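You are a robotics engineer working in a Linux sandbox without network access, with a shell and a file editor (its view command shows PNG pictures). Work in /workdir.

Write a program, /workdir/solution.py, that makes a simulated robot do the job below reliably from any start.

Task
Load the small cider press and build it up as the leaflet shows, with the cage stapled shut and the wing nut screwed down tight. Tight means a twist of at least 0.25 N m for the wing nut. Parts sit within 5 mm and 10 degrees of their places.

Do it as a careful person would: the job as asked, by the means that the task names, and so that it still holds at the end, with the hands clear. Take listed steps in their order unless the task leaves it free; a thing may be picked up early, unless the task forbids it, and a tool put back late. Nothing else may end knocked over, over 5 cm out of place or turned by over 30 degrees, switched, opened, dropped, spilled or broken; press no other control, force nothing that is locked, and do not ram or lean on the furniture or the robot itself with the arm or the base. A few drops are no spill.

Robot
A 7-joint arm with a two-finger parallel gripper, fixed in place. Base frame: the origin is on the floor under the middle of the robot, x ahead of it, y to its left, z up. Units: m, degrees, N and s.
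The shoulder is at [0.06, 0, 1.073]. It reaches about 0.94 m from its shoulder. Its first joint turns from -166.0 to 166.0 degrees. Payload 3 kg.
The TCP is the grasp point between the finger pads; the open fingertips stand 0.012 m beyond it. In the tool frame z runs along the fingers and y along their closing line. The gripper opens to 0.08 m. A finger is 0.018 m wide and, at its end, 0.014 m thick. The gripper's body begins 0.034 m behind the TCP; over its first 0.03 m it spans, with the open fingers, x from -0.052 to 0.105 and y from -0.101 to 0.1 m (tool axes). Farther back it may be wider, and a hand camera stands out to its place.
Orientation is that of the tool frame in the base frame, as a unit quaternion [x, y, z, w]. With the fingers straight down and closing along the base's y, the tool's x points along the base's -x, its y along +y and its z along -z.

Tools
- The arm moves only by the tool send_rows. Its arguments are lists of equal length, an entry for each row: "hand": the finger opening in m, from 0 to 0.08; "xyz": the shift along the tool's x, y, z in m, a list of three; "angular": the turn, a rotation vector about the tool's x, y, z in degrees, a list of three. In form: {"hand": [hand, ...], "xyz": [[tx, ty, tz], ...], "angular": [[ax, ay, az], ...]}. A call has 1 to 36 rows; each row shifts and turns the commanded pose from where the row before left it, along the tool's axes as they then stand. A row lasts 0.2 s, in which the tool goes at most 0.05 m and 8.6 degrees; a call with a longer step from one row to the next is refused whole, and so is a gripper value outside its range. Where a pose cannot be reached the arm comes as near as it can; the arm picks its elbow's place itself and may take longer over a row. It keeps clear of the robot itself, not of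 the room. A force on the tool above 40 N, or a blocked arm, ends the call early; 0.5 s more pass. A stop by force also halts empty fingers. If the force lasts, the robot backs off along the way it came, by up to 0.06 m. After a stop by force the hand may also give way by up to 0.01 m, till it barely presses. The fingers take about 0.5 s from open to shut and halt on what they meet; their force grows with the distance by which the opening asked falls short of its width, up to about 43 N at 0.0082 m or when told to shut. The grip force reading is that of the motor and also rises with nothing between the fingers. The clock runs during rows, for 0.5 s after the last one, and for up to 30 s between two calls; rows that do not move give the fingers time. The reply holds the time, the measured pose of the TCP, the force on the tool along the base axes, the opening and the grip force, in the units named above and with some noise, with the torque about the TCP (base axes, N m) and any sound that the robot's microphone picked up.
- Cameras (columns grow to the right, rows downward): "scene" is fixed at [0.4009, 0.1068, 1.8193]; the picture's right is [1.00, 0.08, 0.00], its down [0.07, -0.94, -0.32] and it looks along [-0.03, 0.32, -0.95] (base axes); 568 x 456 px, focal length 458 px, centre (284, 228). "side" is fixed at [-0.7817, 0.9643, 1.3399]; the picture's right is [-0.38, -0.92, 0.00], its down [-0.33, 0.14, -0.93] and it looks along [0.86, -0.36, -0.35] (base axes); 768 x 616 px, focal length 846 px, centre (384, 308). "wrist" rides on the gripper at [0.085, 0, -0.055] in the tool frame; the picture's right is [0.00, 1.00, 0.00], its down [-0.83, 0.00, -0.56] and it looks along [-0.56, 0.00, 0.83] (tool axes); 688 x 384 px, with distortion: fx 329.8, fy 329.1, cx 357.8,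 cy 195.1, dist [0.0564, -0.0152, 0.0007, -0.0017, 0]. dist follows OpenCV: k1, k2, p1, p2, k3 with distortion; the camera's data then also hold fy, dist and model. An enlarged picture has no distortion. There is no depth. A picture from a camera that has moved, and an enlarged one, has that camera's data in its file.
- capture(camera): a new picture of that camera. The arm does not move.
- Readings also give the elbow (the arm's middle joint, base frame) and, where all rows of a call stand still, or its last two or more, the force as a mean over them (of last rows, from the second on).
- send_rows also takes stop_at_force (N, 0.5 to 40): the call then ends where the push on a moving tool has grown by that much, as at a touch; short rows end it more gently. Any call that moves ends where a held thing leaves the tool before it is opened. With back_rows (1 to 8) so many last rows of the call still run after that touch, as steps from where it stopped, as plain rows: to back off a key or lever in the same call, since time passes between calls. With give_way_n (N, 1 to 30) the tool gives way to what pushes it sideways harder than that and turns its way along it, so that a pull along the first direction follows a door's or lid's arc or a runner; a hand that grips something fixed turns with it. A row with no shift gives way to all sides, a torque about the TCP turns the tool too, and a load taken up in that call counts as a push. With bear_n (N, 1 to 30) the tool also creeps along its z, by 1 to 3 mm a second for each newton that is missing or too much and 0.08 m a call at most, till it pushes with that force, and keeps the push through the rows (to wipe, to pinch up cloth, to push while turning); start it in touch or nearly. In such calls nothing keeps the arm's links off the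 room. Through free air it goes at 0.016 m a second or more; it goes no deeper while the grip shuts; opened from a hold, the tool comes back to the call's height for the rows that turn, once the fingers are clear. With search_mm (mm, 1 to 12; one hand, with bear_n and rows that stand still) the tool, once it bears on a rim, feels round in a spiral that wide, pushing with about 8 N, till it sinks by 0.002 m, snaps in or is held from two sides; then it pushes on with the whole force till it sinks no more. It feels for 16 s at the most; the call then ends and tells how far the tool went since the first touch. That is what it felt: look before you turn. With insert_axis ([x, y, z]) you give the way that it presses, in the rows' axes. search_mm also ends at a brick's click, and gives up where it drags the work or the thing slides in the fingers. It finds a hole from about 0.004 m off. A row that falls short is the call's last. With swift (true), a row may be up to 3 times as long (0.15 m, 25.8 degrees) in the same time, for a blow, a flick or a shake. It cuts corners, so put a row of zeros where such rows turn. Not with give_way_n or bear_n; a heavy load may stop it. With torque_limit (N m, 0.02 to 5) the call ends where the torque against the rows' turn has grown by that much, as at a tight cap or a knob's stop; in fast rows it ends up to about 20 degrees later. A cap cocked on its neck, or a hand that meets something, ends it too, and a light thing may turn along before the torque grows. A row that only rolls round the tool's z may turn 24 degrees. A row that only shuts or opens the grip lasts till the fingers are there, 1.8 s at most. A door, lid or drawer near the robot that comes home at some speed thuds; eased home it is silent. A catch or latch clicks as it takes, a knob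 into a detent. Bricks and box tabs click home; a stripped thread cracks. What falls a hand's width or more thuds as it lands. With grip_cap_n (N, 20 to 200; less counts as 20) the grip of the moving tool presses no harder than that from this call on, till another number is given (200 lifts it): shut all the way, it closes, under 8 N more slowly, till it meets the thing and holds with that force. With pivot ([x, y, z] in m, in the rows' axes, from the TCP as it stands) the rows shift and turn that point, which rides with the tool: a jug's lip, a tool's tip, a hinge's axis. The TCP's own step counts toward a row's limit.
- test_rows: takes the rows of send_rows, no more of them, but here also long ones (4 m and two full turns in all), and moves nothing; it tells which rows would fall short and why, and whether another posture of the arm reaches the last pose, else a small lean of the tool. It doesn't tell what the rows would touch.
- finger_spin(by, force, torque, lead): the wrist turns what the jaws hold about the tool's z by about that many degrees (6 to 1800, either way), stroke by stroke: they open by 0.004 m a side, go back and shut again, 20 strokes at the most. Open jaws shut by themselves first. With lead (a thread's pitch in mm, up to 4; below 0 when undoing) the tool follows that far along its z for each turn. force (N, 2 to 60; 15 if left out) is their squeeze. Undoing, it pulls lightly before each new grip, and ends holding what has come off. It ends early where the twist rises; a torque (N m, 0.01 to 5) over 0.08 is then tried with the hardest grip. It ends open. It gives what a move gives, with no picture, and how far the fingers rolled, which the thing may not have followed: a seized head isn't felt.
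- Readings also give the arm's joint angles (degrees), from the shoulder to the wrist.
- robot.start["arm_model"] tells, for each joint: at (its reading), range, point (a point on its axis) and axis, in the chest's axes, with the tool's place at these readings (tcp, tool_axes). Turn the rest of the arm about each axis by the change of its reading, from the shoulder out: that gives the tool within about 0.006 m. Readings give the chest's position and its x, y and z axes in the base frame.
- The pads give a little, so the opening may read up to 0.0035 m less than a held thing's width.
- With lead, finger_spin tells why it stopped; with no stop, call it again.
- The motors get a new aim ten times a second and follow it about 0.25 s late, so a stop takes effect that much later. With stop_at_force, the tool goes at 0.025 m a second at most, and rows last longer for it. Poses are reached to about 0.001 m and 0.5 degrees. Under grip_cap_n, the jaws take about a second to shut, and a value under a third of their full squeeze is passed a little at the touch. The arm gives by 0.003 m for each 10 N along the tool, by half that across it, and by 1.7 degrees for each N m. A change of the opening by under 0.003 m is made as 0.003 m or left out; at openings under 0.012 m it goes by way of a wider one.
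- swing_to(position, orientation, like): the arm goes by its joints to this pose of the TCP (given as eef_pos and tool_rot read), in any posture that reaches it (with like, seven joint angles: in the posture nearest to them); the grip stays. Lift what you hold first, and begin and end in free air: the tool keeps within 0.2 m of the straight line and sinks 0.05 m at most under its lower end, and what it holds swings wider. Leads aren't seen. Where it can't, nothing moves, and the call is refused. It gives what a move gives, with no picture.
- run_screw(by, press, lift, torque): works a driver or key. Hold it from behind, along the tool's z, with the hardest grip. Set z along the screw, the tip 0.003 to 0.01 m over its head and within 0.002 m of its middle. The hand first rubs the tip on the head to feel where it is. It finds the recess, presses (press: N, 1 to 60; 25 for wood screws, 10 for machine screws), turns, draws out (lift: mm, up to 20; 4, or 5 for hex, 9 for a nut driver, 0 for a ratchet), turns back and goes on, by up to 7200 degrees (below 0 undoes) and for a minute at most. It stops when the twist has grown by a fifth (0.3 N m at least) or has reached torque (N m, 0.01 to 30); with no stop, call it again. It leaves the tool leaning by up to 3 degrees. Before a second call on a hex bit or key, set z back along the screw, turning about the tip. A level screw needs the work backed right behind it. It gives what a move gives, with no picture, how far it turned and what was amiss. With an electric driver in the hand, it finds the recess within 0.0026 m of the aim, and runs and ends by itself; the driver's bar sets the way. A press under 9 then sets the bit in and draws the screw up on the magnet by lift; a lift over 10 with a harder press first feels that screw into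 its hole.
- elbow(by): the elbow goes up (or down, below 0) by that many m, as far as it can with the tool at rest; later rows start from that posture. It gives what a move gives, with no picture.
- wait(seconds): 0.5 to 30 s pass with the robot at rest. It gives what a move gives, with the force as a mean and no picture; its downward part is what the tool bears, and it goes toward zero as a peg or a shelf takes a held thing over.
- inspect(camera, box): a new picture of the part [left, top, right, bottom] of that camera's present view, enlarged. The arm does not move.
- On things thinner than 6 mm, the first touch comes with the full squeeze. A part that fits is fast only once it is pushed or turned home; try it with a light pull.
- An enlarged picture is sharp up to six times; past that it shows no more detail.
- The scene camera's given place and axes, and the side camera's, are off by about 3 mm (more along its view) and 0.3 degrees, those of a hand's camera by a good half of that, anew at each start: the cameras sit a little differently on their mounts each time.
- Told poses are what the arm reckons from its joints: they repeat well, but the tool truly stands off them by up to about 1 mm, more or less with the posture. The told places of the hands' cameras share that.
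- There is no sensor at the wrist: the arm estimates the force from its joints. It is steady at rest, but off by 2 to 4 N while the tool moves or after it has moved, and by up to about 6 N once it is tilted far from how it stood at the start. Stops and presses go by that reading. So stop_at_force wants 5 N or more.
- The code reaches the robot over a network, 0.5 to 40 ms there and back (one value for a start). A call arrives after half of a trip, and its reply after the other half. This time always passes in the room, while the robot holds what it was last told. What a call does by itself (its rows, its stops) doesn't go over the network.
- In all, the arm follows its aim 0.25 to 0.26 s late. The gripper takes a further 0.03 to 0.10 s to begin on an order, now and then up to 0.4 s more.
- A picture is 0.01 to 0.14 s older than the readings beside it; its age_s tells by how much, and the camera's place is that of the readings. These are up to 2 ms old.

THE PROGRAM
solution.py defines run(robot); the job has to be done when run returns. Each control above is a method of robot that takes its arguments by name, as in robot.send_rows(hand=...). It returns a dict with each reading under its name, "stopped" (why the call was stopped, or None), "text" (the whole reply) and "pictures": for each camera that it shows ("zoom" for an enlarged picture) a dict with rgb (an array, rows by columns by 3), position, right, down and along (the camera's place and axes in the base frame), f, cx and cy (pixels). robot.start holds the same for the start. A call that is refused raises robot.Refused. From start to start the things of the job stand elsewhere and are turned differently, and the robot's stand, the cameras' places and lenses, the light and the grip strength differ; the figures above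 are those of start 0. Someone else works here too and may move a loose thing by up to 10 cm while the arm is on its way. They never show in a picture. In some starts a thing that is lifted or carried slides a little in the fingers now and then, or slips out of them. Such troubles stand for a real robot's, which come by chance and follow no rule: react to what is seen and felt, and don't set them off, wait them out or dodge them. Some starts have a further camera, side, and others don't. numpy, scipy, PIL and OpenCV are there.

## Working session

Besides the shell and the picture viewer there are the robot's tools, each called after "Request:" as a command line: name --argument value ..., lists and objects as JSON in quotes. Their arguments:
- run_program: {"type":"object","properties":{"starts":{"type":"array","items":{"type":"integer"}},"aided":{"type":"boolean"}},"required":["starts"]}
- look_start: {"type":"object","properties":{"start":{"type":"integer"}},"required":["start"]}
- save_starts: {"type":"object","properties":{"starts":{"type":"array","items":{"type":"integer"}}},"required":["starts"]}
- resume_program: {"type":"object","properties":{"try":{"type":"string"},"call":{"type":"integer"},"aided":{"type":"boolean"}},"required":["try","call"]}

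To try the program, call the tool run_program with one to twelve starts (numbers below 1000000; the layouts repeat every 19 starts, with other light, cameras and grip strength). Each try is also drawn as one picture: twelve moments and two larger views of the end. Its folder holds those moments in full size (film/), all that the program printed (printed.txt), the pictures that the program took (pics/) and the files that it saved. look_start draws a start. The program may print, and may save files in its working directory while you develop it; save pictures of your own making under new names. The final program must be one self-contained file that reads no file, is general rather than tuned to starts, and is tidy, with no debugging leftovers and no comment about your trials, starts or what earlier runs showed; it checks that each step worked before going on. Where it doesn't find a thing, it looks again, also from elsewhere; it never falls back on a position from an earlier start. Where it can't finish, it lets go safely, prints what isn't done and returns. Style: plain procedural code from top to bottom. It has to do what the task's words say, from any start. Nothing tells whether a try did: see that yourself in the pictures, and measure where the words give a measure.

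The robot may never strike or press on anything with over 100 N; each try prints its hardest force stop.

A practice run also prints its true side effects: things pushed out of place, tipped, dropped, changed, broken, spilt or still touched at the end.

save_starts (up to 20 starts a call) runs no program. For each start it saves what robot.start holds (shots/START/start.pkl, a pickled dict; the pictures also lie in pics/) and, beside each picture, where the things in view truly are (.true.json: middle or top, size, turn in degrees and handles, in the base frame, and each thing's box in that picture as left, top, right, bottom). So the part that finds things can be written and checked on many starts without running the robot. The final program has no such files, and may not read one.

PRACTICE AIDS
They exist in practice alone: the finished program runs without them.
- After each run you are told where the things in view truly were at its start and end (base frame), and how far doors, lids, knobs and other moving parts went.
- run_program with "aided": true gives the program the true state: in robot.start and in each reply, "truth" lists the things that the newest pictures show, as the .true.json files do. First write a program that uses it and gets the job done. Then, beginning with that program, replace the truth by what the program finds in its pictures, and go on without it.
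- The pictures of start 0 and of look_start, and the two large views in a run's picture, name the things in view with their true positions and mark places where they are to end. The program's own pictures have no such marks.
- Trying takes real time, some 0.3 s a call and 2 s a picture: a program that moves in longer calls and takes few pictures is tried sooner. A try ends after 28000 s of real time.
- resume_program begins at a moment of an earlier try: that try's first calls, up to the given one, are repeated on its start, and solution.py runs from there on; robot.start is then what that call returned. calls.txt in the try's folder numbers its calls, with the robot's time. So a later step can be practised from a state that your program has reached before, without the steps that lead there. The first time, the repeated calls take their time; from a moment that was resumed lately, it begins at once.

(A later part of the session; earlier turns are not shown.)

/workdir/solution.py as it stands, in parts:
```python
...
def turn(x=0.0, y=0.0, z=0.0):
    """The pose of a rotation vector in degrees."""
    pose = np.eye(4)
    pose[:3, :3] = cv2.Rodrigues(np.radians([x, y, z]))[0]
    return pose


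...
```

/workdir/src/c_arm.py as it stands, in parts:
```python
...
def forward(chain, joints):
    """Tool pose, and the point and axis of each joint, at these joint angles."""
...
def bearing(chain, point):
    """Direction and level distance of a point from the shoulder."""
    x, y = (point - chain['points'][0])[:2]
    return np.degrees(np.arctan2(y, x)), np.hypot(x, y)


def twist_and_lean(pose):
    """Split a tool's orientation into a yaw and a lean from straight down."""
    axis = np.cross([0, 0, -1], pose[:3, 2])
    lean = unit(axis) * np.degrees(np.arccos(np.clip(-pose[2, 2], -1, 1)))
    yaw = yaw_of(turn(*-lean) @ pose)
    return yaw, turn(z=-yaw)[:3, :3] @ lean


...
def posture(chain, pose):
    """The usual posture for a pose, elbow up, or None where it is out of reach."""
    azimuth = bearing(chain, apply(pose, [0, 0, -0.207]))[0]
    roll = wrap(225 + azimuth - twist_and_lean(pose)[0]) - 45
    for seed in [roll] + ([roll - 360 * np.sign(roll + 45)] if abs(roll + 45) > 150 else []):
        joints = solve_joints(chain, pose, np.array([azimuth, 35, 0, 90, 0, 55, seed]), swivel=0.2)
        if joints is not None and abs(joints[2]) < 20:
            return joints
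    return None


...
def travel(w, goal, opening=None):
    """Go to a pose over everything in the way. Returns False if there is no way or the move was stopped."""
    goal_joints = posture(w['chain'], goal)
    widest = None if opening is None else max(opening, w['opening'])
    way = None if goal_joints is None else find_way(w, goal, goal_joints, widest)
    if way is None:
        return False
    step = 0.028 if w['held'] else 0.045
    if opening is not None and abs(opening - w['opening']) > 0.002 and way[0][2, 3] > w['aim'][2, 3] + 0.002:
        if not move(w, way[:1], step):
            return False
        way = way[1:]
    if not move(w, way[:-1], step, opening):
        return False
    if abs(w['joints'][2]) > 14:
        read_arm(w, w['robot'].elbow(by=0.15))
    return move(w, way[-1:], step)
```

View /workdir/a.png

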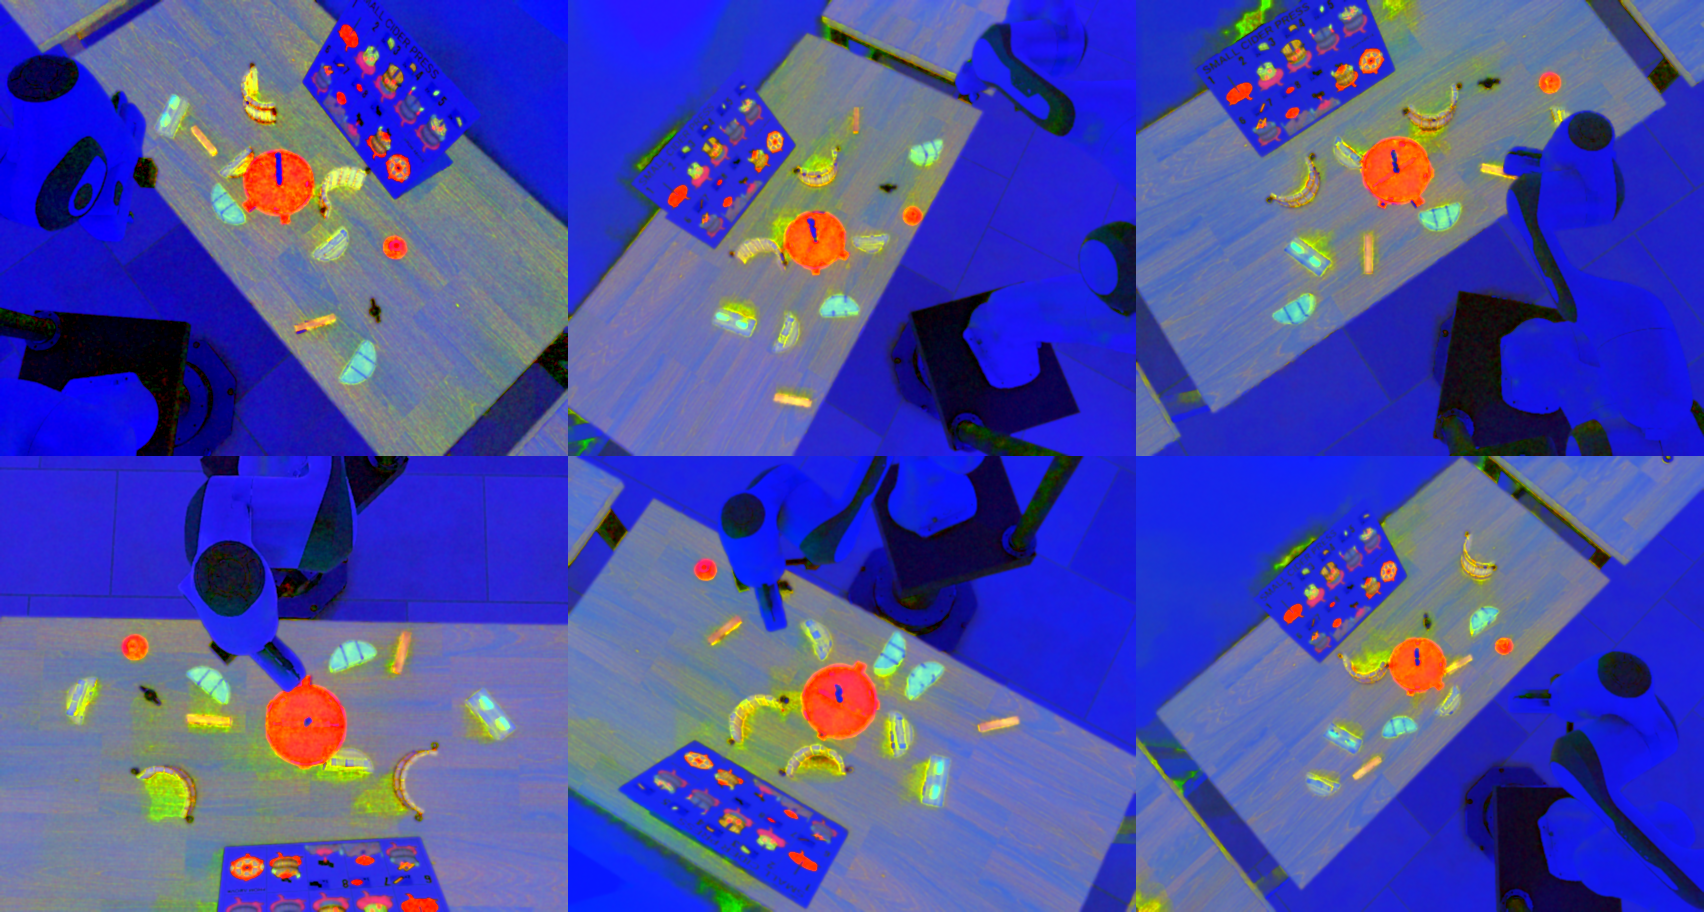

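```bash
cd /workdir; python3 - <<'E'
s=open('src/c_arm.py').read()
s=s.replace("""    if abs(w['joints'][2]) > 14:
""","""    if elbow_aside(w['chain'], w['joints']) > 0.08:
""")
s=s.replace("if joints is not None and abs(joints[2]) < 20:","if joints is not None and elbow_aside(chain, joints) < 0.08:")
s=s.replace('''def twist_and_lean(''','''def elbow_aside(chain, joints):
    """How far the elbow stands from the upright plane through the shoulder and the wrist."""
    points = forward(chain, joints)[1]
    return abs((points[3] - points[0]) @ turn(z=bearing(chain, points[4])[0])[:3, 1])


def twist_and_lean(''')
open('src/c_arm.py','w').write(s)
E
cat src/*.py dev/t_collect.py > solution.py; python3 -c "import solution"
```

```text
(no output)
```

Request:
run_program --starts '[3,4,8,9,12,13,17]'

```text
start 3: the program ran to its end; ended at 34 s after 29 calls; force stops 0; side effects: none; picture: runs/008_start3/film.png
truly, at the start (base frame, m): pulp bundle middle [0.399, 0.218, 0.771], turned -14.0 degrees; cage half middle [0.47, 0.591, 0.786], turned 173.0 degrees; cage staple middle [0.22, 0.505, 0.767], turned -32.0 degrees; half-moon board middle [0.355, 0.74, 0.758], turned -59.0 degrees; press block middle [0.116, 0.565, 0.75], turned 39.0 degrees; pulp bundle middle [0.607, 0.145, 0.771], turned -115.0 degrees; cage half middle [0.762, 0.279, 0.786], turned -123.0 degrees; cage staple middle [0.25, 0.552, 0.767], turned -32.0 degrees; half-moon board middle [0.627, 0.447, 0.758], turned -2.0 degrees; press block middle [0.57, 0.274, 0.75], turned -169.0 degrees; pressure plate middle [0.795, 0.136, 0.75], turned 83.0 degrees; wing nut middle [0.66, 0.049, 0.755], turned -6.0 degrees; staple block middle [0.235, 0.529, 0.753], turned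 -32.0 degrees
truly, at the end (base frame, m): pulp bundle middle [0.399, 0.218, 0.771], turned -14.0 degrees; cage half middle [0.47, 0.591, 0.786], turned 173.0 degrees; cage staple middle [0.22, 0.505, 0.767], turned -32.0 degrees; half-moon board middle [0.355, 0.74, 0.758], turned -59.0 degrees; press block middle [0.116, 0.565, 0.75], turned 39.0 degrees; pulp bundle middle [0.607, 0.145, 0.771], turned -115.0 degrees; cage half middle [0.762, 0.279, 0.786], turned -123.0 degrees; cage staple middle [0.25, 0.552, 0.767], turned -32.0 degrees; half-moon board middle [0.627, 0.447, 0.758], turned -2.0 degrees; press block middle [0.57, 0.274, 0.75], turned -169.0 degrees; pressure plate middle [0.795, 0.136, 0.75], turned 83.0 degrees; wing nut middle [0.66, 0.049, 0.755], turned -6.0 degrees; staple block middle [0.235, 0.529, 0.753], turned -32.0 degrees

start 4: the program ran to its end; ended at 28 s after 29 calls; force stops 0; side effects: none; picture: runs/008_start4/film.png
truly, at the start (base frame, m): pulp bundle middle [0.036, 0.595, 0.771], turned 132.0 degrees; cage half middle [0.337, 0.651, 0.786], turned 148.0 degrees; cage staple middle [0.163, 0.577, 0.767], turned -25.0 degrees; half-moon board middle [0.449, 0.558, 0.758], turned 62.0 degrees; press block middle [0.209, 0.454, 0.75], turned -78.0 degrees; pulp bundle middle [0.328, 0.292, 0.771], turned 115.0 degrees; cage half middle [0.596, 0.353, 0.786], turned 127.0 degrees; cage staple middle [0.187, 0.628, 0.767], turned -25.0 degrees; half-moon board middle [0.639, 0.017, 0.758], turned -154.0 degrees; press block middle [0.481, 0.167, 0.75], turned 177.0 degrees; pressure plate middle [0.748, 0.075, 0.75], turned 44.0 degrees; wing nut middle [0.713, 0.234, 0.755], turned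 108.0 degrees
truly, at the end (base frame, m): pulp bundle middle [0.036, 0.595, 0.771], turned 132.0 degrees; cage half middle [0.337, 0.651, 0.786], turned 148.0 degrees; cage staple middle [0.163, 0.577, 0.767], turned -25.0 degrees; half-moon board middle [0.449, 0.558, 0.758], turned 62.0 degrees; press block middle [0.209, 0.454, 0.75], turned -78.0 degrees; pulp bundle middle [0.328, 0.292, 0.771], turned 115.0 degrees; cage half middle [0.596, 0.353, 0.786], turned 127.0 degrees; cage staple middle [0.187, 0.628, 0.767], turned -25.0 degrees; half-moon board middle [0.639, 0.017, 0.758], turned -154.0 degrees; press block middle [0.481, 0.167, 0.75], turned 177.0 degrees; pressure plate middle [0.748, 0.075, 0.75], turned 44.0 degrees; wing nut middle [0.713, 0.234, 0.755], turned 108.0 degrees; staple block middle [0.175, 0.602, 0.753], turned -25.0 degrees

start 8: the program ran to its end; ended at 31 s after 29 calls; force stops 0; side effects: none; picture: runs/008_start8/film.png
truly, at the start (base frame, m): pulp bundle middle [0.629, 0.229, 0.771], turned -38.0 degrees; cage half middle [0.852, 0.171, 0.786], turned 34.0 degrees; cage staple middle [0.74, 0.297, 0.767], turned -65.0 degrees; half-moon board middle [0.856, -0.005, 0.758], turned 39.0 degrees; press block middle [0.778, 0.439, 0.75], turned -146.0 degrees; pulp bundle middle [0.547, 0.037, 0.771], turned 107.0 degrees; cage half middle [0.713, -0.401, 0.786], turned -84.0 degrees; cage staple middle [0.791, 0.321, 0.767], turned -65.0 degrees; half-moon board middle [0.919, -0.215, 0.758], turned -171.0 degrees; press block middle [0.671, -0.149, 0.75], turned -84.0 degrees; pressure plate middle [0.565, -0.218, 0.75], turned 153.0 degrees; wing nut middle [0.562, -0.423, 0.755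], turned 52.0 degrees
truly, at the end (base frame, m): pulp bundle middle [0.629, 0.229, 0.771], turned -38.0 degrees; cage half middle [0.852, 0.171, 0.786], turned 34.0 degrees; cage staple middle [0.74, 0.297, 0.767], turned -65.0 degrees; half-moon board middle [0.856, -0.005, 0.758], turned 39.0 degrees; press block middle [0.778, 0.439, 0.75], turned -146.0 degrees; pulp bundle middle [0.547, 0.037, 0.771], turned 107.0 degrees; cage half middle [0.713, -0.401, 0.786], turned -84.0 degrees; cage staple middle [0.791, 0.321, 0.767], turned -65.0 degrees; half-moon board middle [0.919, -0.215, 0.758], turned -171.0 degrees; press block middle [0.671, -0.149, 0.75], turned -84.0 degrees; pressure plate middle [0.565, -0.218, 0.75], turned 153.0 degrees; wing nut middle [0.562, -0.423, 0.755], turned 52.0 degrees; staple block middle [0.765, 0.309, 0.753], turned -65.0 degrees

start 9: the program ran to its end; ended at 31 s after 29 calls; force stops 0; side effects: none; picture: runs/008_start9/film.png
truly, at the start (base frame, m): pulp bundle middle [0.542, 0.254, 0.771], turned 71.0 degrees; cage half middle [0.84, 0.387, 0.786], turned -31.0 degrees; cage staple middle [0.618, 0.45, 0.767], turned -103.0 degrees; half-moon board middle [0.868, 0.215, 0.758], turned -136.0 degrees; press block middle [0.667, 0.211, 0.75], turned -83.0 degrees; pulp bundle middle [0.625, -0.129, 0.771], turned -123.0 degrees; cage half middle [0.844, 0.032, 0.786], turned -122.0 degrees; cage staple middle [0.673, 0.437, 0.767], turned -103.0 degrees; half-moon board middle [0.61, -0.285, 0.758], turned -39.0 degrees; press block middle [0.581, 0.106, 0.75], turned 113.0 degrees; pressure plate middle [0.786, -0.355, 0.75], turned 161.0 degrees; wing nut middle [0.81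, -0.148, 0.755], turned -53.0 degrees
truly, at the end (base frame, m): pulp bundle middle [0.542, 0.254, 0.771], turned 71.0 degrees; cage half middle [0.84, 0.387, 0.786], turned -31.0 degrees; cage staple middle [0.618, 0.45, 0.767], turned -103.0 degrees; half-moon board middle [0.868, 0.215, 0.758], turned -136.0 degrees; press block middle [0.667, 0.211, 0.75], turned -83.0 degrees; pulp bundle middle [0.625, -0.129, 0.771], turned -123.0 degrees; cage half middle [0.844, 0.032, 0.786], turned -122.0 degrees; cage staple middle [0.673, 0.437, 0.767], turned -103.0 degrees; half-moon board middle [0.61, -0.285, 0.758], turned -39.0 degrees; press block middle [0.581, 0.106, 0.75], turned 113.0 degrees; pressure plate middle [0.786, -0.355, 0.75], turned 161.0 degrees; wing nut middle [0.81, -0.148, 0.755], turned -53.0 degrees; staple block middle [0.646, 0.443, 0.753], turned -103.0 degrees

start 12: the program ran to its end; ended at 33 s after 29 calls; force stops 0; side effects: none; picture: runs/008_start12/film.png
truly, at the start (base frame, m): pulp bundle middle [0.246, 0.452, 0.771], turned 155.0 degrees; cage half middle [0.342, 0.731, 0.786], turned -149.0 degrees; cage staple middle [0.112, 0.734, 0.767], turned -7.0 degrees; half-moon board middle [0.409, 0.615, 0.758], turned 134.0 degrees; press block middle [0.155, 0.53, 0.75], turned -61.0 degrees; pulp bundle middle [0.505, 0.288, 0.771], turned 97.0 degrees; cage half middle [0.714, 0.392, 0.786], turned 96.0 degrees; cage staple middle [0.118, 0.789, 0.767], turned -7.0 degrees; half-moon board middle [0.744, 0.1, 0.758], turned -152.0 degrees; press block middle [0.569, 0.339, 0.75], turned 41.0 degrees; pressure plate middle [0.577, 0.101, 0.75], turned -138.0 degrees; wing nut middle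 [0.624, 0.21, 0.755], turned -88.0 degrees
truly, at the end (base frame, m): pulp bundle middle [0.246, 0.452, 0.771], turned 155.0 degrees; cage half middle [0.342, 0.731, 0.786], turned -149.0 degrees; cage staple middle [0.112, 0.734, 0.767], turned -7.0 degrees; half-moon board middle [0.409, 0.615, 0.758], turned 134.0 degrees; press block middle [0.155, 0.53, 0.75], turned -61.0 degrees; pulp bundle middle [0.505, 0.288, 0.771], turned 97.0 degrees; cage half middle [0.714, 0.392, 0.786], turned 96.0 degrees; cage staple middle [0.118, 0.789, 0.767], turned -7.0 degrees; half-moon board middle [0.744, 0.1, 0.758], turned -152.0 degrees; press block middle [0.569, 0.339, 0.75], turned 41.0 degrees; pressure plate middle [0.577, 0.101, 0.75], turned -138.0 degrees; wing nut middle [0.624, 0.21, 0.755], turned -88.0 degrees; staple block middle [0.115, 0.762, 0.753], turned -7.0 degrees

start 13: the program ran to its end; ended at 30 s after 29 calls; force stops 0; side effects: none; picture: runs/008_start13/film.png
truly, at the start (base frame, m): pulp bundle middle [0.187, 0.453, 0.771], turned -153.0 degrees; cage half middle [0.475, 0.581, 0.786], turned 167.0 degrees; cage staple middle [0.209, 0.668, 0.767], turned -28.0 degrees; half-moon board middle [0.265, 0.564, 0.758], turned 82.0 degrees; press block middle [0.039, 0.604, 0.75], turned -94.0 degrees; pulp bundle middle [0.237, 0.384, 0.771], turned 43.0 degrees; cage half middle [0.591, 0.437, 0.786], turned -156.0 degrees; cage staple middle [0.235, 0.718, 0.767], turned -28.0 degrees; half-moon board middle [0.394, 0.282, 0.758], turned 105.0 degrees; press block middle [0.613, 0.206, 0.75], turned -65.0 degrees; pressure plate middle [0.625, 0.034, 0.75], turned 119.0 degrees; wing nut middle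 [0.444, 0.131, 0.755], turned 124.0 degrees
truly, at the end (base frame, m): pulp bundle middle [0.187, 0.453, 0.771], turned -153.0 degrees; cage half middle [0.475, 0.581, 0.786], turned 167.0 degrees; cage staple middle [0.209, 0.668, 0.767], turned -28.0 degrees; half-moon board middle [0.265, 0.564, 0.758], turned 82.0 degrees; press block middle [0.039, 0.604, 0.75], turned -94.0 degrees; pulp bundle middle [0.237, 0.384, 0.771], turned 43.0 degrees; cage half middle [0.591, 0.437, 0.786], turned -156.0 degrees; cage staple middle [0.235, 0.718, 0.767], turned -28.0 degrees; half-moon board middle [0.394, 0.282, 0.758], turned 105.0 degrees; press block middle [0.613, 0.206, 0.75], turned -65.0 degrees; pressure plate middle [0.625, 0.034, 0.75], turned 119.0 degrees; wing nut middle [0.444, 0.131, 0.755], turned 124.0 degrees; staple block middle [0.222, 0.693, 0.753], turned -28.0 degrees

start 17: the program ran to its end; ended at 30 s after 29 calls; force stops 0; side effects: none; picture: runs/008_start17/film.png
truly, at the start (base frame, m): pulp bundle middle [0.339, 0.514, 0.771], turned -75.0 degrees; cage half middle [0.508, 0.628, 0.786], turned 79.0 degrees; cage staple middle [0.286, 0.661, 0.767], turned -28.0 degrees; half-moon board middle [0.157, 0.747, 0.758], turned 71.0 degrees; press block middle [0.212, 0.609, 0.75], turned 37.0 degrees; pulp bundle middle [0.691, 0.255, 0.771], turned -50.0 degrees; cage half middle [0.897, 0.277, 0.786], turned 36.0 degrees; cage staple middle [0.312, 0.711, 0.767], turned -28.0 degrees; half-moon board middle [0.415, 0.353, 0.758], turned 144.0 degrees; press block middle [0.544, 0.326, 0.75], turned 30.0 degrees; pressure plate middle [0.61, 0.177, 0.75], turned -103.0 degrees; wing nut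 middle [0.687, 0.431, 0.755], turned 9.0 degrees
truly, at the end (base frame, m): pulp bundle middle [0.339, 0.514, 0.771], turned -75.0 degrees; cage half middle [0.508, 0.628, 0.786], turned 79.0 degrees; cage staple middle [0.286, 0.661, 0.767], turned -28.0 degrees; half-moon board middle [0.157, 0.747, 0.758], turned 71.0 degrees; press block middle [0.212, 0.609, 0.75], turned 37.0 degrees; pulp bundle middle [0.691, 0.255, 0.771], turned -50.0 degrees; cage half middle [0.897, 0.277, 0.786], turned 36.0 degrees; cage staple middle [0.312, 0.711, 0.767], turned -28.0 degrees; half-moon board middle [0.415, 0.353, 0.758], turned 144.0 degrees; press block middle [0.544, 0.326, 0.75], turned 30.0 degrees; pressure plate middle [0.61, 0.177, 0.75], turned -103.0 degrees; wing nut middle [0.687, 0.431, 0.755], turned 9.0 degrees; staple block middle [0.299, 0.686, 0.753], turned -28.0 degrees
```

```bash
cd /workdir; grep -c True runs/008*/log.txt | tr '\n' ' '; python3 - <<'E'
import pickle,cv2,numpy as np
V=pickle.load(open('/workdir/runs/007_start1/views.pkl','rb'))['V']
a=V['scene']['rgb'];a=cv2.resize(a,(768,768))
b=np.vstack([np.hstack([cv2.resize(V[k]['rgb'],(688,384)) for k in r]) for r in(('p0','f'),('w0','w1'))])
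cv2.imwrite('/workdir/a.png',np.hstack([a,b])[...,::-1]);print('ok')
E
```

```text
runs/008_start12/log.txt:6 runs/008_start13/log.txt:6 runs/008_start17/log.txt:6 runs/008_start3/log.txt:6 runs/008_start4/log.txt:6 runs/008_start8/log.txt:6 runs/008_start9/log.txt:6 ok
```

```bash
cd /workdir && ls -la . src dev runs && cat src/a_head.py src/b_shapes.py
```

```text
.:
total 15276
drwxr-xr-x  8 agent agent    4096 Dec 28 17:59 .
drwxr-xr-x 22 root  root     4096 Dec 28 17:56 ..
-rw-r--r--  1 agent agent 2486168 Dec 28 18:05 a.png
-rw-r--r--  1 agent agent 1452437 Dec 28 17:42 b.png
-rw-r--r--  1 agent agent 2499670 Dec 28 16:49 c.png
drwxr-xr-x  2 agent agent    4096 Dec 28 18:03 dev
-rw-r--r--  1 agent agent     507 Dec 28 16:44 dump.py
-rw-r--r--  1 agent agent     612 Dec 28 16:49 dump2.py
-rw-r--r--  1 agent agent     585 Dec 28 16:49 dump3.py
-rw-r--r--  1 agent agent    2453 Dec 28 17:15 ex_lib.py
-rw-r--r--  1 agent agent 5535958 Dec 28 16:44 m0.png
-rw-r--r--  1 agent agent 3556246 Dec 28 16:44 m1.png
-rw-r--r--  1 agent agent     509 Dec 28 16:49 mont.py
drwxr-xr-x  2 agent agent    4096 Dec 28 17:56 pics
drwxr-xr-x 18 agent agent    4096 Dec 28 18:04 runs
drwxr-xr-x 22 agent agent    4096 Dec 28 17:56 shots
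-rw-r--r--  1 agent agent   32780 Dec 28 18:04 solution.py
drwxr-xr-x  2 agent agent    4096 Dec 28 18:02 src
drwxr-xr-x  3 agent agent    4096 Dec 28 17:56 start0
-rw-r--r--  1 agent agent     834 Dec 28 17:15 tri.py

dev:
total 40
drwxr-xr-x 2 agent agent 4096 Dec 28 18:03 .
drwxr-xr-x 8 agent agent 4096 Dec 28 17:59 ..
-rw-r--r-- 1 agent agent  993 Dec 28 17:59 colour.py
-rw-r--r-- 1 agent agent 1009 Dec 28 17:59 load.py
-rw-r--r-- 1 agent agent 3080 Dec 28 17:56 m2.py
-rw-r--r-- 1 agent agent 8295 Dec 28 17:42 shapefit.py
-rw-r--r-- 1 agent agent  427 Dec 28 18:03 t1.py
-rw-r--r-- 1 agent agent 1915 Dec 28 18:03 t_collect.py

runs:
total 72
drwxr-xr-x 18 agent agent 4096 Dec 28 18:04 .
drwxr-xr-x  8 agent agent 4096 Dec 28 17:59 ..
drwxr-xr-x  2 agent agent 4096 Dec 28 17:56 002_start0
drwxr-xr-x  2 agent agent 4096 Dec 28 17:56 003_start0
drwxr-xr-x  2 agent agent 4096 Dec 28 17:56 004_start0
drwxr-xr-x  2 agent agent 4096 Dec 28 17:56 005_start0
drwxr-xr-x  4 agent agent 4096 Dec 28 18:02 006_start0
drwxr-xr-x  4 agent agent 4096 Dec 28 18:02 006_start1
drwxr-xr-x  4 agent agent 4096 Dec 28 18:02 006_start2
drwxr-xr-x  4 agent agent 4096 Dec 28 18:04 007_start0
drwxr-xr-x  4 agent agent 4096 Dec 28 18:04 007_start1
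drwxr-xr-x  4 agent agent 4096 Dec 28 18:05 008_start12
drwxr-xr-x  4 agent agent 4096 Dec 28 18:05 008_start13
drwxr-xr-x  4 agent agent 4096 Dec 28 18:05 008_start17
drwxr-xr-x  4 agent agent 4096 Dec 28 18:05 008_start3
drwxr-xr-x  4 agent agent 4096 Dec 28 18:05 008_start4
drwxr-xr-x  4 agent agent 4096 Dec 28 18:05 008_start8
drwxr-xr-x  4 agent agent 4096 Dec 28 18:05 008_start9

src:
total 48
drwxr-xr-x 2 agent agent  4096 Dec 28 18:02 .
drwxr-xr-x 8 agent agent  4096 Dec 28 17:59 ..
-rw-r--r-- 1 agent agent   504 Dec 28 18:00 a_head.py
-rw-r--r-- 1 agent agent  9364 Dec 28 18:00 b_shapes.py
-rw-r--r-- 1 agent agent 11835 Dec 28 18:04 c_arm.py
-rw-r--r-- 1 agent agent  9162 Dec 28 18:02 d_vision.py
press (frame: rib along x, spout at -y; start0 = (353.2,566.1) yaw -45.1): R86 Ri82.3 rim top 52, floor ~40, bottom 36; spindle r6 top ~201 (tip r4, chamfer 4); rib w6.4 r8..52.5, thin rib w2.3 to 72; lugs at 45deg r67.5-76.6 +-6 (sloped tops); spout +-9 to y=-106
stack (above table): bundle top 102, cage top 132, eyes 112-125, staple head 125-149, board plate 114, notch floor 134, block top 154, plate top 175, nut 175-205
bundle design R54 c8. staple: head 10x28x24, legs r2.4 at y+-10, 21 long pointed; grip width reads 0.028
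leaflet: bottom edge 418 long, top 135 back, 270 high; yaw differs from press by some degrees
hand tool mm: body x+-18 z-34..-102 (hull maybe +-31 at -93); box x-52..-30 y+-16 z-81..-45; camera cube centre(92,0,-66) lowest(95,-49); link7 r44 z<-110, knob towards (+x,-y)
plan: cage approaches sideways low (bottom 14 above floor), overshoot 2mm inward to push bundle in. Board play +-1.5, block +-2. carry low, straight over the table.
src/a_head,b_shapes written; dev/load.py execs src/* and gives truth(s), start(s), from_truth
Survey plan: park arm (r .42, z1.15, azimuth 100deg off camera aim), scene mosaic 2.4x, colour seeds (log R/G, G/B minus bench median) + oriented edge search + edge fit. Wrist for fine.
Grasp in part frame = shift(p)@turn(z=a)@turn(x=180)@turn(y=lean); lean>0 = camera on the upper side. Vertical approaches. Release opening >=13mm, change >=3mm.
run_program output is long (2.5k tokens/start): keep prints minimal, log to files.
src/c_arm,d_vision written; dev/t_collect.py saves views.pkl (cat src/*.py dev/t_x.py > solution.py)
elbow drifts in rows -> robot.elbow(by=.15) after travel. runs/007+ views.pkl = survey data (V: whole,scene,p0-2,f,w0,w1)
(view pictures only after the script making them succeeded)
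"""Load a small cider press and build it up as its leaflet shows.

Every thing is modelled as a few convex solids. Their edges are fitted to the
pictures to find the parts, on the bench, in the hand and in the press, and the
same solids give the clearances from which grasps and ways are chosen.
Shapes are written in mm; everything else is in m, N and degrees.
"""
import cv2
import numpy as np
from scipy.spatial import ConvexHull
from scipy.spatial.transform import Rotation

MM = 0.001
BENCH = 0.74


# ---------------------------------------------------------------- poses

def shift(x=0.0, y=0.0, z=0.0):
    pose = np.eye(4)
    pose[:3, 3] = x, y, z
    return pose


def turn(x=0.0, y=0.0, z=0.0):
    """The pose of a rotation vector in degrees."""
    pose = np.eye(4)
    pose[:3, :3] = cv2.Rodrigues(np.radians([x, y, z]))[0]
    return pose


def inverse(pose):
    out = np.eye(4)
    out[:3, :3] = pose[:3, :3].T
    out[:3, 3] = -pose[:3, :3].T @ pose[:3, 3]
    return out


def apply(pose, points):
    return np.asarray(points) @ pose[:3, :3].T + pose[:3, 3]


def rotation_of(pose):
    return Rotation.from_matrix(pose[:3, :3]).as_rotvec(degrees=True)


def yaw_of(pose):
    return np.degrees(np.arctan2(pose[1, 0], pose[0, 0]))


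def tilt_of(pose):
    return np.degrees(np.arccos(np.clip(pose[2, 2], -1, 1)))


def wrap(angle):
    return (angle + 180) % 360 - 180


def apart(a, b):
    """Distance and angle between two poses."""
    return np.linalg.norm(a[:3, 3] - b[:3, 3]), np.linalg.norm(rotation_of(inverse(a) @ b))


def between(a, b, share):
    out = a @ turn(*(share * rotation_of(inverse(a) @ b)))
    out[:3, 3] = a[:3, 3] + share * (b[:3, 3] - a[:3, 3])
    return out


def unit(vectors):
    return vectors / (np.linalg.norm(vectors, axis=-1, keepdims=True) + 1e-12)


# ---------------------------------------------------------------- shapes

def circle(radius, x=0, y=0, corners=32):
    angles = np.arange(corners) * 2 * np.pi / corners
    return np.c_[x + radius * np.cos(angles), y + radius * np.sin(angles)]


def rectangle(x0, x1, y0, y1):
    return np.array([[x0, y0], [x1, y0], [x1, y1], [x0, y1]], float)


def half_moon(radius, flat):
    first = np.arcsin(flat / radius)
    angles = np.linspace(first, np.pi - first, 17)
    return radius * np.c_[np.cos(angles), np.sin(angles)]


def spun(outline, angle):
    return outline @ turn(z=angle)[:2, :2].T


def level(outline, z):
    return np.c_[outline, np.full(len(outline), z)]


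def prism(outline, z0, z1):
    return np.vstack([level(outline, z0), level(outline, z1)])


def box(x0, x1, y0, y1, z0, z1):
    return prism(rectangle(x0, x1, y0, y1), z0, z1)


def loop(outline, z):
    """A closed line drawn on a level face."""
    return level(np.vstack([outline, outline[:1]]), z)


def make_shape(solids, lines=(), step=1.5, crease=35):
    """Face planes and edge samples of the convex hulls of some point sets.

    An edge between faces that meet at less than the crease angle shows only
    as an outline. Lines are edges drawn on faces that look up.
    """
    edges, planes = [], []
    for points in solids:
        hull = ConvexHull(points * MM)
        normals = hull.equations[:, :3]
        planes.append(np.unique(hull.equations.round(6), axis=0))
        for i, (corners, neighbours) in enumerate(zip(hull.simplices, hull.neighbors)):
            for k, j in enumerate(neighbours):
                bend = normals[i] @ normals[j]
                if i < j and bend < 0.99995:
                    a, b = hull.points[np.delete(corners, k)]
                    edges.append((a, b, normals[i], normals[j], bend < np.cos(np.radians(crease))))
    up = np.array([0.0, 0.0, 1.0])
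    for line in lines:
        edges += [(a * MM, b * MM, up, up, True) for a, b in zip(line[:-1], line[1:])]
    a, b, left, right, sharp = map(np.array, zip(*edges))
    counts = np.maximum(1, np.round(np.linalg.norm(b - a, axis=1) / (step * MM))).astype(int)
    edge = np.repeat(np.arange(len(edges)), counts)
    share = np.concatenate([(np.arange(n) + 0.5) / n for n in counts])
    points = a[edge] + share[:, None] * (b - a)[edge]
    corners = np.vstack(solids) * MM
    cells = np.unique((points / (3 * MM)).round(), axis=0, return_index=True)[1]
    low, high = corners.min(0), corners.max(0)
    return dict(points=points, along=unit(b - a)[edge], left=left[edge], right=right[edge], sharp=sharp[edge],
                solids=[s * MM for s in solids], corners=corners, probes=np.vstack([corners, points[cells]]),
                planes=np.vstack(planes), first=np.cumsum([0] + [len(p) for p in planes[:-1]]),
                low=low, high=high, middle=(low + high) / 2, radius=np.linalg.norm(high - low) / 2)


def rounded(x0, x1, y0, y1, z0, z1, r):
    """A box with its edges rounded off."""
    sets = [(r, r, 0), (r, 0, r), (0, r, r), (r, 0.3 * r, 0.3 * r), (0.3 * r, r, 0.3 * r), (0.3 * r, 0.3 * r, r)]
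    return np.vstack([box(x0 + a, x1 - a, y0 + b, y1 - b, z0 + c, z1 - c) for a, b, c in sets])


def bundle_layer(inset, z):
    tips = np.array([[50.5 - inset, 8.9 + inset], [47 - inset, 8 + inset]])
    return level(np.vstack([half_moon(54 - inset, 12.5 + inset / 2), tips, tips * [-1, 1]]), z)


FLOOR, SPINDLE_TOP = 40, 201
SLAT_ANGLES = 19.2 * np.arange(-4, 5)
EYE_X, EYE_Y, EYE_TOP = 76, 10, 85
LEG_LENGTH = 21

SHAPES = {
    'press': make_shape(
        [prism(circle(86, corners=48), 36, FLOOR), box(-9, 9, -106, -86, FLOOR, 51.5),
         np.vstack([prism(circle(6, corners=24), FLOOR, SPINDLE_TOP - 4), level(circle(4, corners=24), SPINDLE_TOP)])],
        [loop(circle(r, corners=48), 52) for r in (86, 82.3)]
        + [loop(spun(rectangle(*r), a), 46.5) for r in ((8, 52.5, -6.4, 6.4), (52.5, 72, -2.3, 2.3)) for a in (0, 180)]
        + [loop(spun(rectangle(67.5, 76.6, -6, 6), a), 46.5) for a in (45, 135, 225, 315)]),
    'leaflet': make_shape([np.array([[x, y, z] for x in (-209, 209) for y, z in ((0, 0), (0, 4), (135, 270), (190, 0))], float)],
                          step=4),
    'bundle': make_shape(
        [np.vstack([bundle_layer(*layer) for layer in ((5, 0), (1.5, 1.5), (0, 5), (0, 57), (1.5, 60.5), (5, 62))])],
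        [level(np.array([[x, 12], [x, 47]]), 62) for x in (-18, 18)], crease=60),
    'cage': make_shape(
        [prism(spun(np.array([[-8.9, 57], [8.9, 57], [9.7, 64.3], [-9.7, 64.3]]), a), 0, 92) for a in SLAT_ANGLES]
        + [prism(circle(7.2, x, EYE_Y, 20), 72.3, EYE_TOP) for x in (-EYE_X, EYE_X)],
        [loop(circle(3.6, x, EYE_Y, 16), EYE_TOP) for x in (-EYE_X, EYE_X)]),
    'staple': make_shape(
        [rounded(-5, 5, -14, 14, 0, 24, 2.5)]
        + [np.vstack([prism(circle(2.4, 0, y, 12), 4 - LEG_LENGTH, 0), level(circle(0.7, 0, y, 12), -LEG_LENGTH)])
           for y in (-EYE_Y, EYE_Y)], step=0.8, crease=60),
    'holder': make_shape([box(-22, 22, -55, 55, 0, 26)]),
    'board': make_shape(
        [prism(half_moon(55, 7), 0, 12), box(-39, 39, 18, 32, 12, 32)]
        + [box(x0, x1, 18, 32, 32, 36.5) for x0, x1 in ((-39, -30.3), (-8, 8), (30.3, 39))]),
    'block': make_shape([box(-9, 9, -48, 48, 0, 20)]),
    'plate': make_shape([prism(circle(28), 0, 8), prism(circle(14), 8, 21)], [loop(circle(6.7), 21)], step=1),
    'nut': make_shape([prism(circle(13), 0, 20), rounded(11, 29, -4, 4, 7.5, 30, 3), rounded(-29, -11, -4, 4, 7.5, 30, 3)],
                      [loop(circle(6.3), 20)], step=1, crease=60),
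}

# The gripper in the tool frame: body, the box and the camera on it, and the last link. A finger is given at no opening.
HAND = make_shape([
    np.vstack([box(-15.5, 15.5, -92, 92, -35, -34), box(-18, 18, -101, 101, -102, -42), prism(circle(32, corners=12), -110, -92)]),
    box(-52, -29, -16, 16, -81, -44),
    np.array([[x, y, z] for x, z in ((95, -48), (109, -67), (89, -84), (74, -65)) for y in (-14, 14)], float),
    np.array([[x, y, z] for x, z in ((30, -92), (32, -101), (82, -79), (78, -69)) for y in (-6, 6)], float),
    prism(circle(45, corners=12), -220, -110), prism(spun(rectangle(0, 94, -30, 30), -45), -148, -110)], step=3)
FINGER = make_shape([
    np.vstack([box(-9, 9, 0, 14.5, -5.5, 9.7), box(-6.7, 6.7, 0, 14.5, 0, 12)]),
    np.vstack([box(-9, 9, 7, 14.5, -6, -5.5), box(-10.3, 10.3, 10, 25.5, -34, -22)])])


def fingers(tool, opening):
    return [(FINGER, tool @ turn(z=angle) @ shift(y=opening / 2)) for angle in (0, 180)]


def gripper(tool, opening):
    return [(HAND, tool)] + fingers(tool, opening)


def body(thing):
    return SHAPES[thing['kind']], thing['pose']


def middle_of(thing):
    return apply(thing['pose'], SHAPES[thing['kind']]['middle'])


def gap_to_points(shape, points, most):
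    """Distance of the nearest point from a shape, in the shape's frame; never more than most."""
    near = points[((points > shape['low'] - most) & (points < shape['high'] + most)).all(1)]
    if not len(near):
        return most
    heights = near @ shape['planes'][:, :3].T + shape['planes'][:, 3]
    return min(most, np.maximum.reduceat(heights, shape['first'], axis=1).min())


def clearance(movers, obstacles, most=0.02):
    """The least gap between two lists of (shape, pose); below 0 where they overlap."""
    for shape, pose in movers:
        centre = apply(pose, shape['middle'])
        for other, other_pose in obstacles:
            reach = max(most, 0.001)
            if np.linalg.norm(centre - apply(other_pose, other['middle'])) < shape['radius'] + other['radius'] + reach:
                relative = inverse(other_pose) @ pose
                most = min(most, gap_to_points(other, apply(relative, shape['probes']), reach),
                           gap_to_points(shape, apply(inverse(relative), other['probes']), reach))
    return most


def lowest(bodies):
    """Height of the lowest corner above the bench."""
    return min(apply(pose, shape['corners'])[:, 2].min() for shape, pose in bodies) - BENCH
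```

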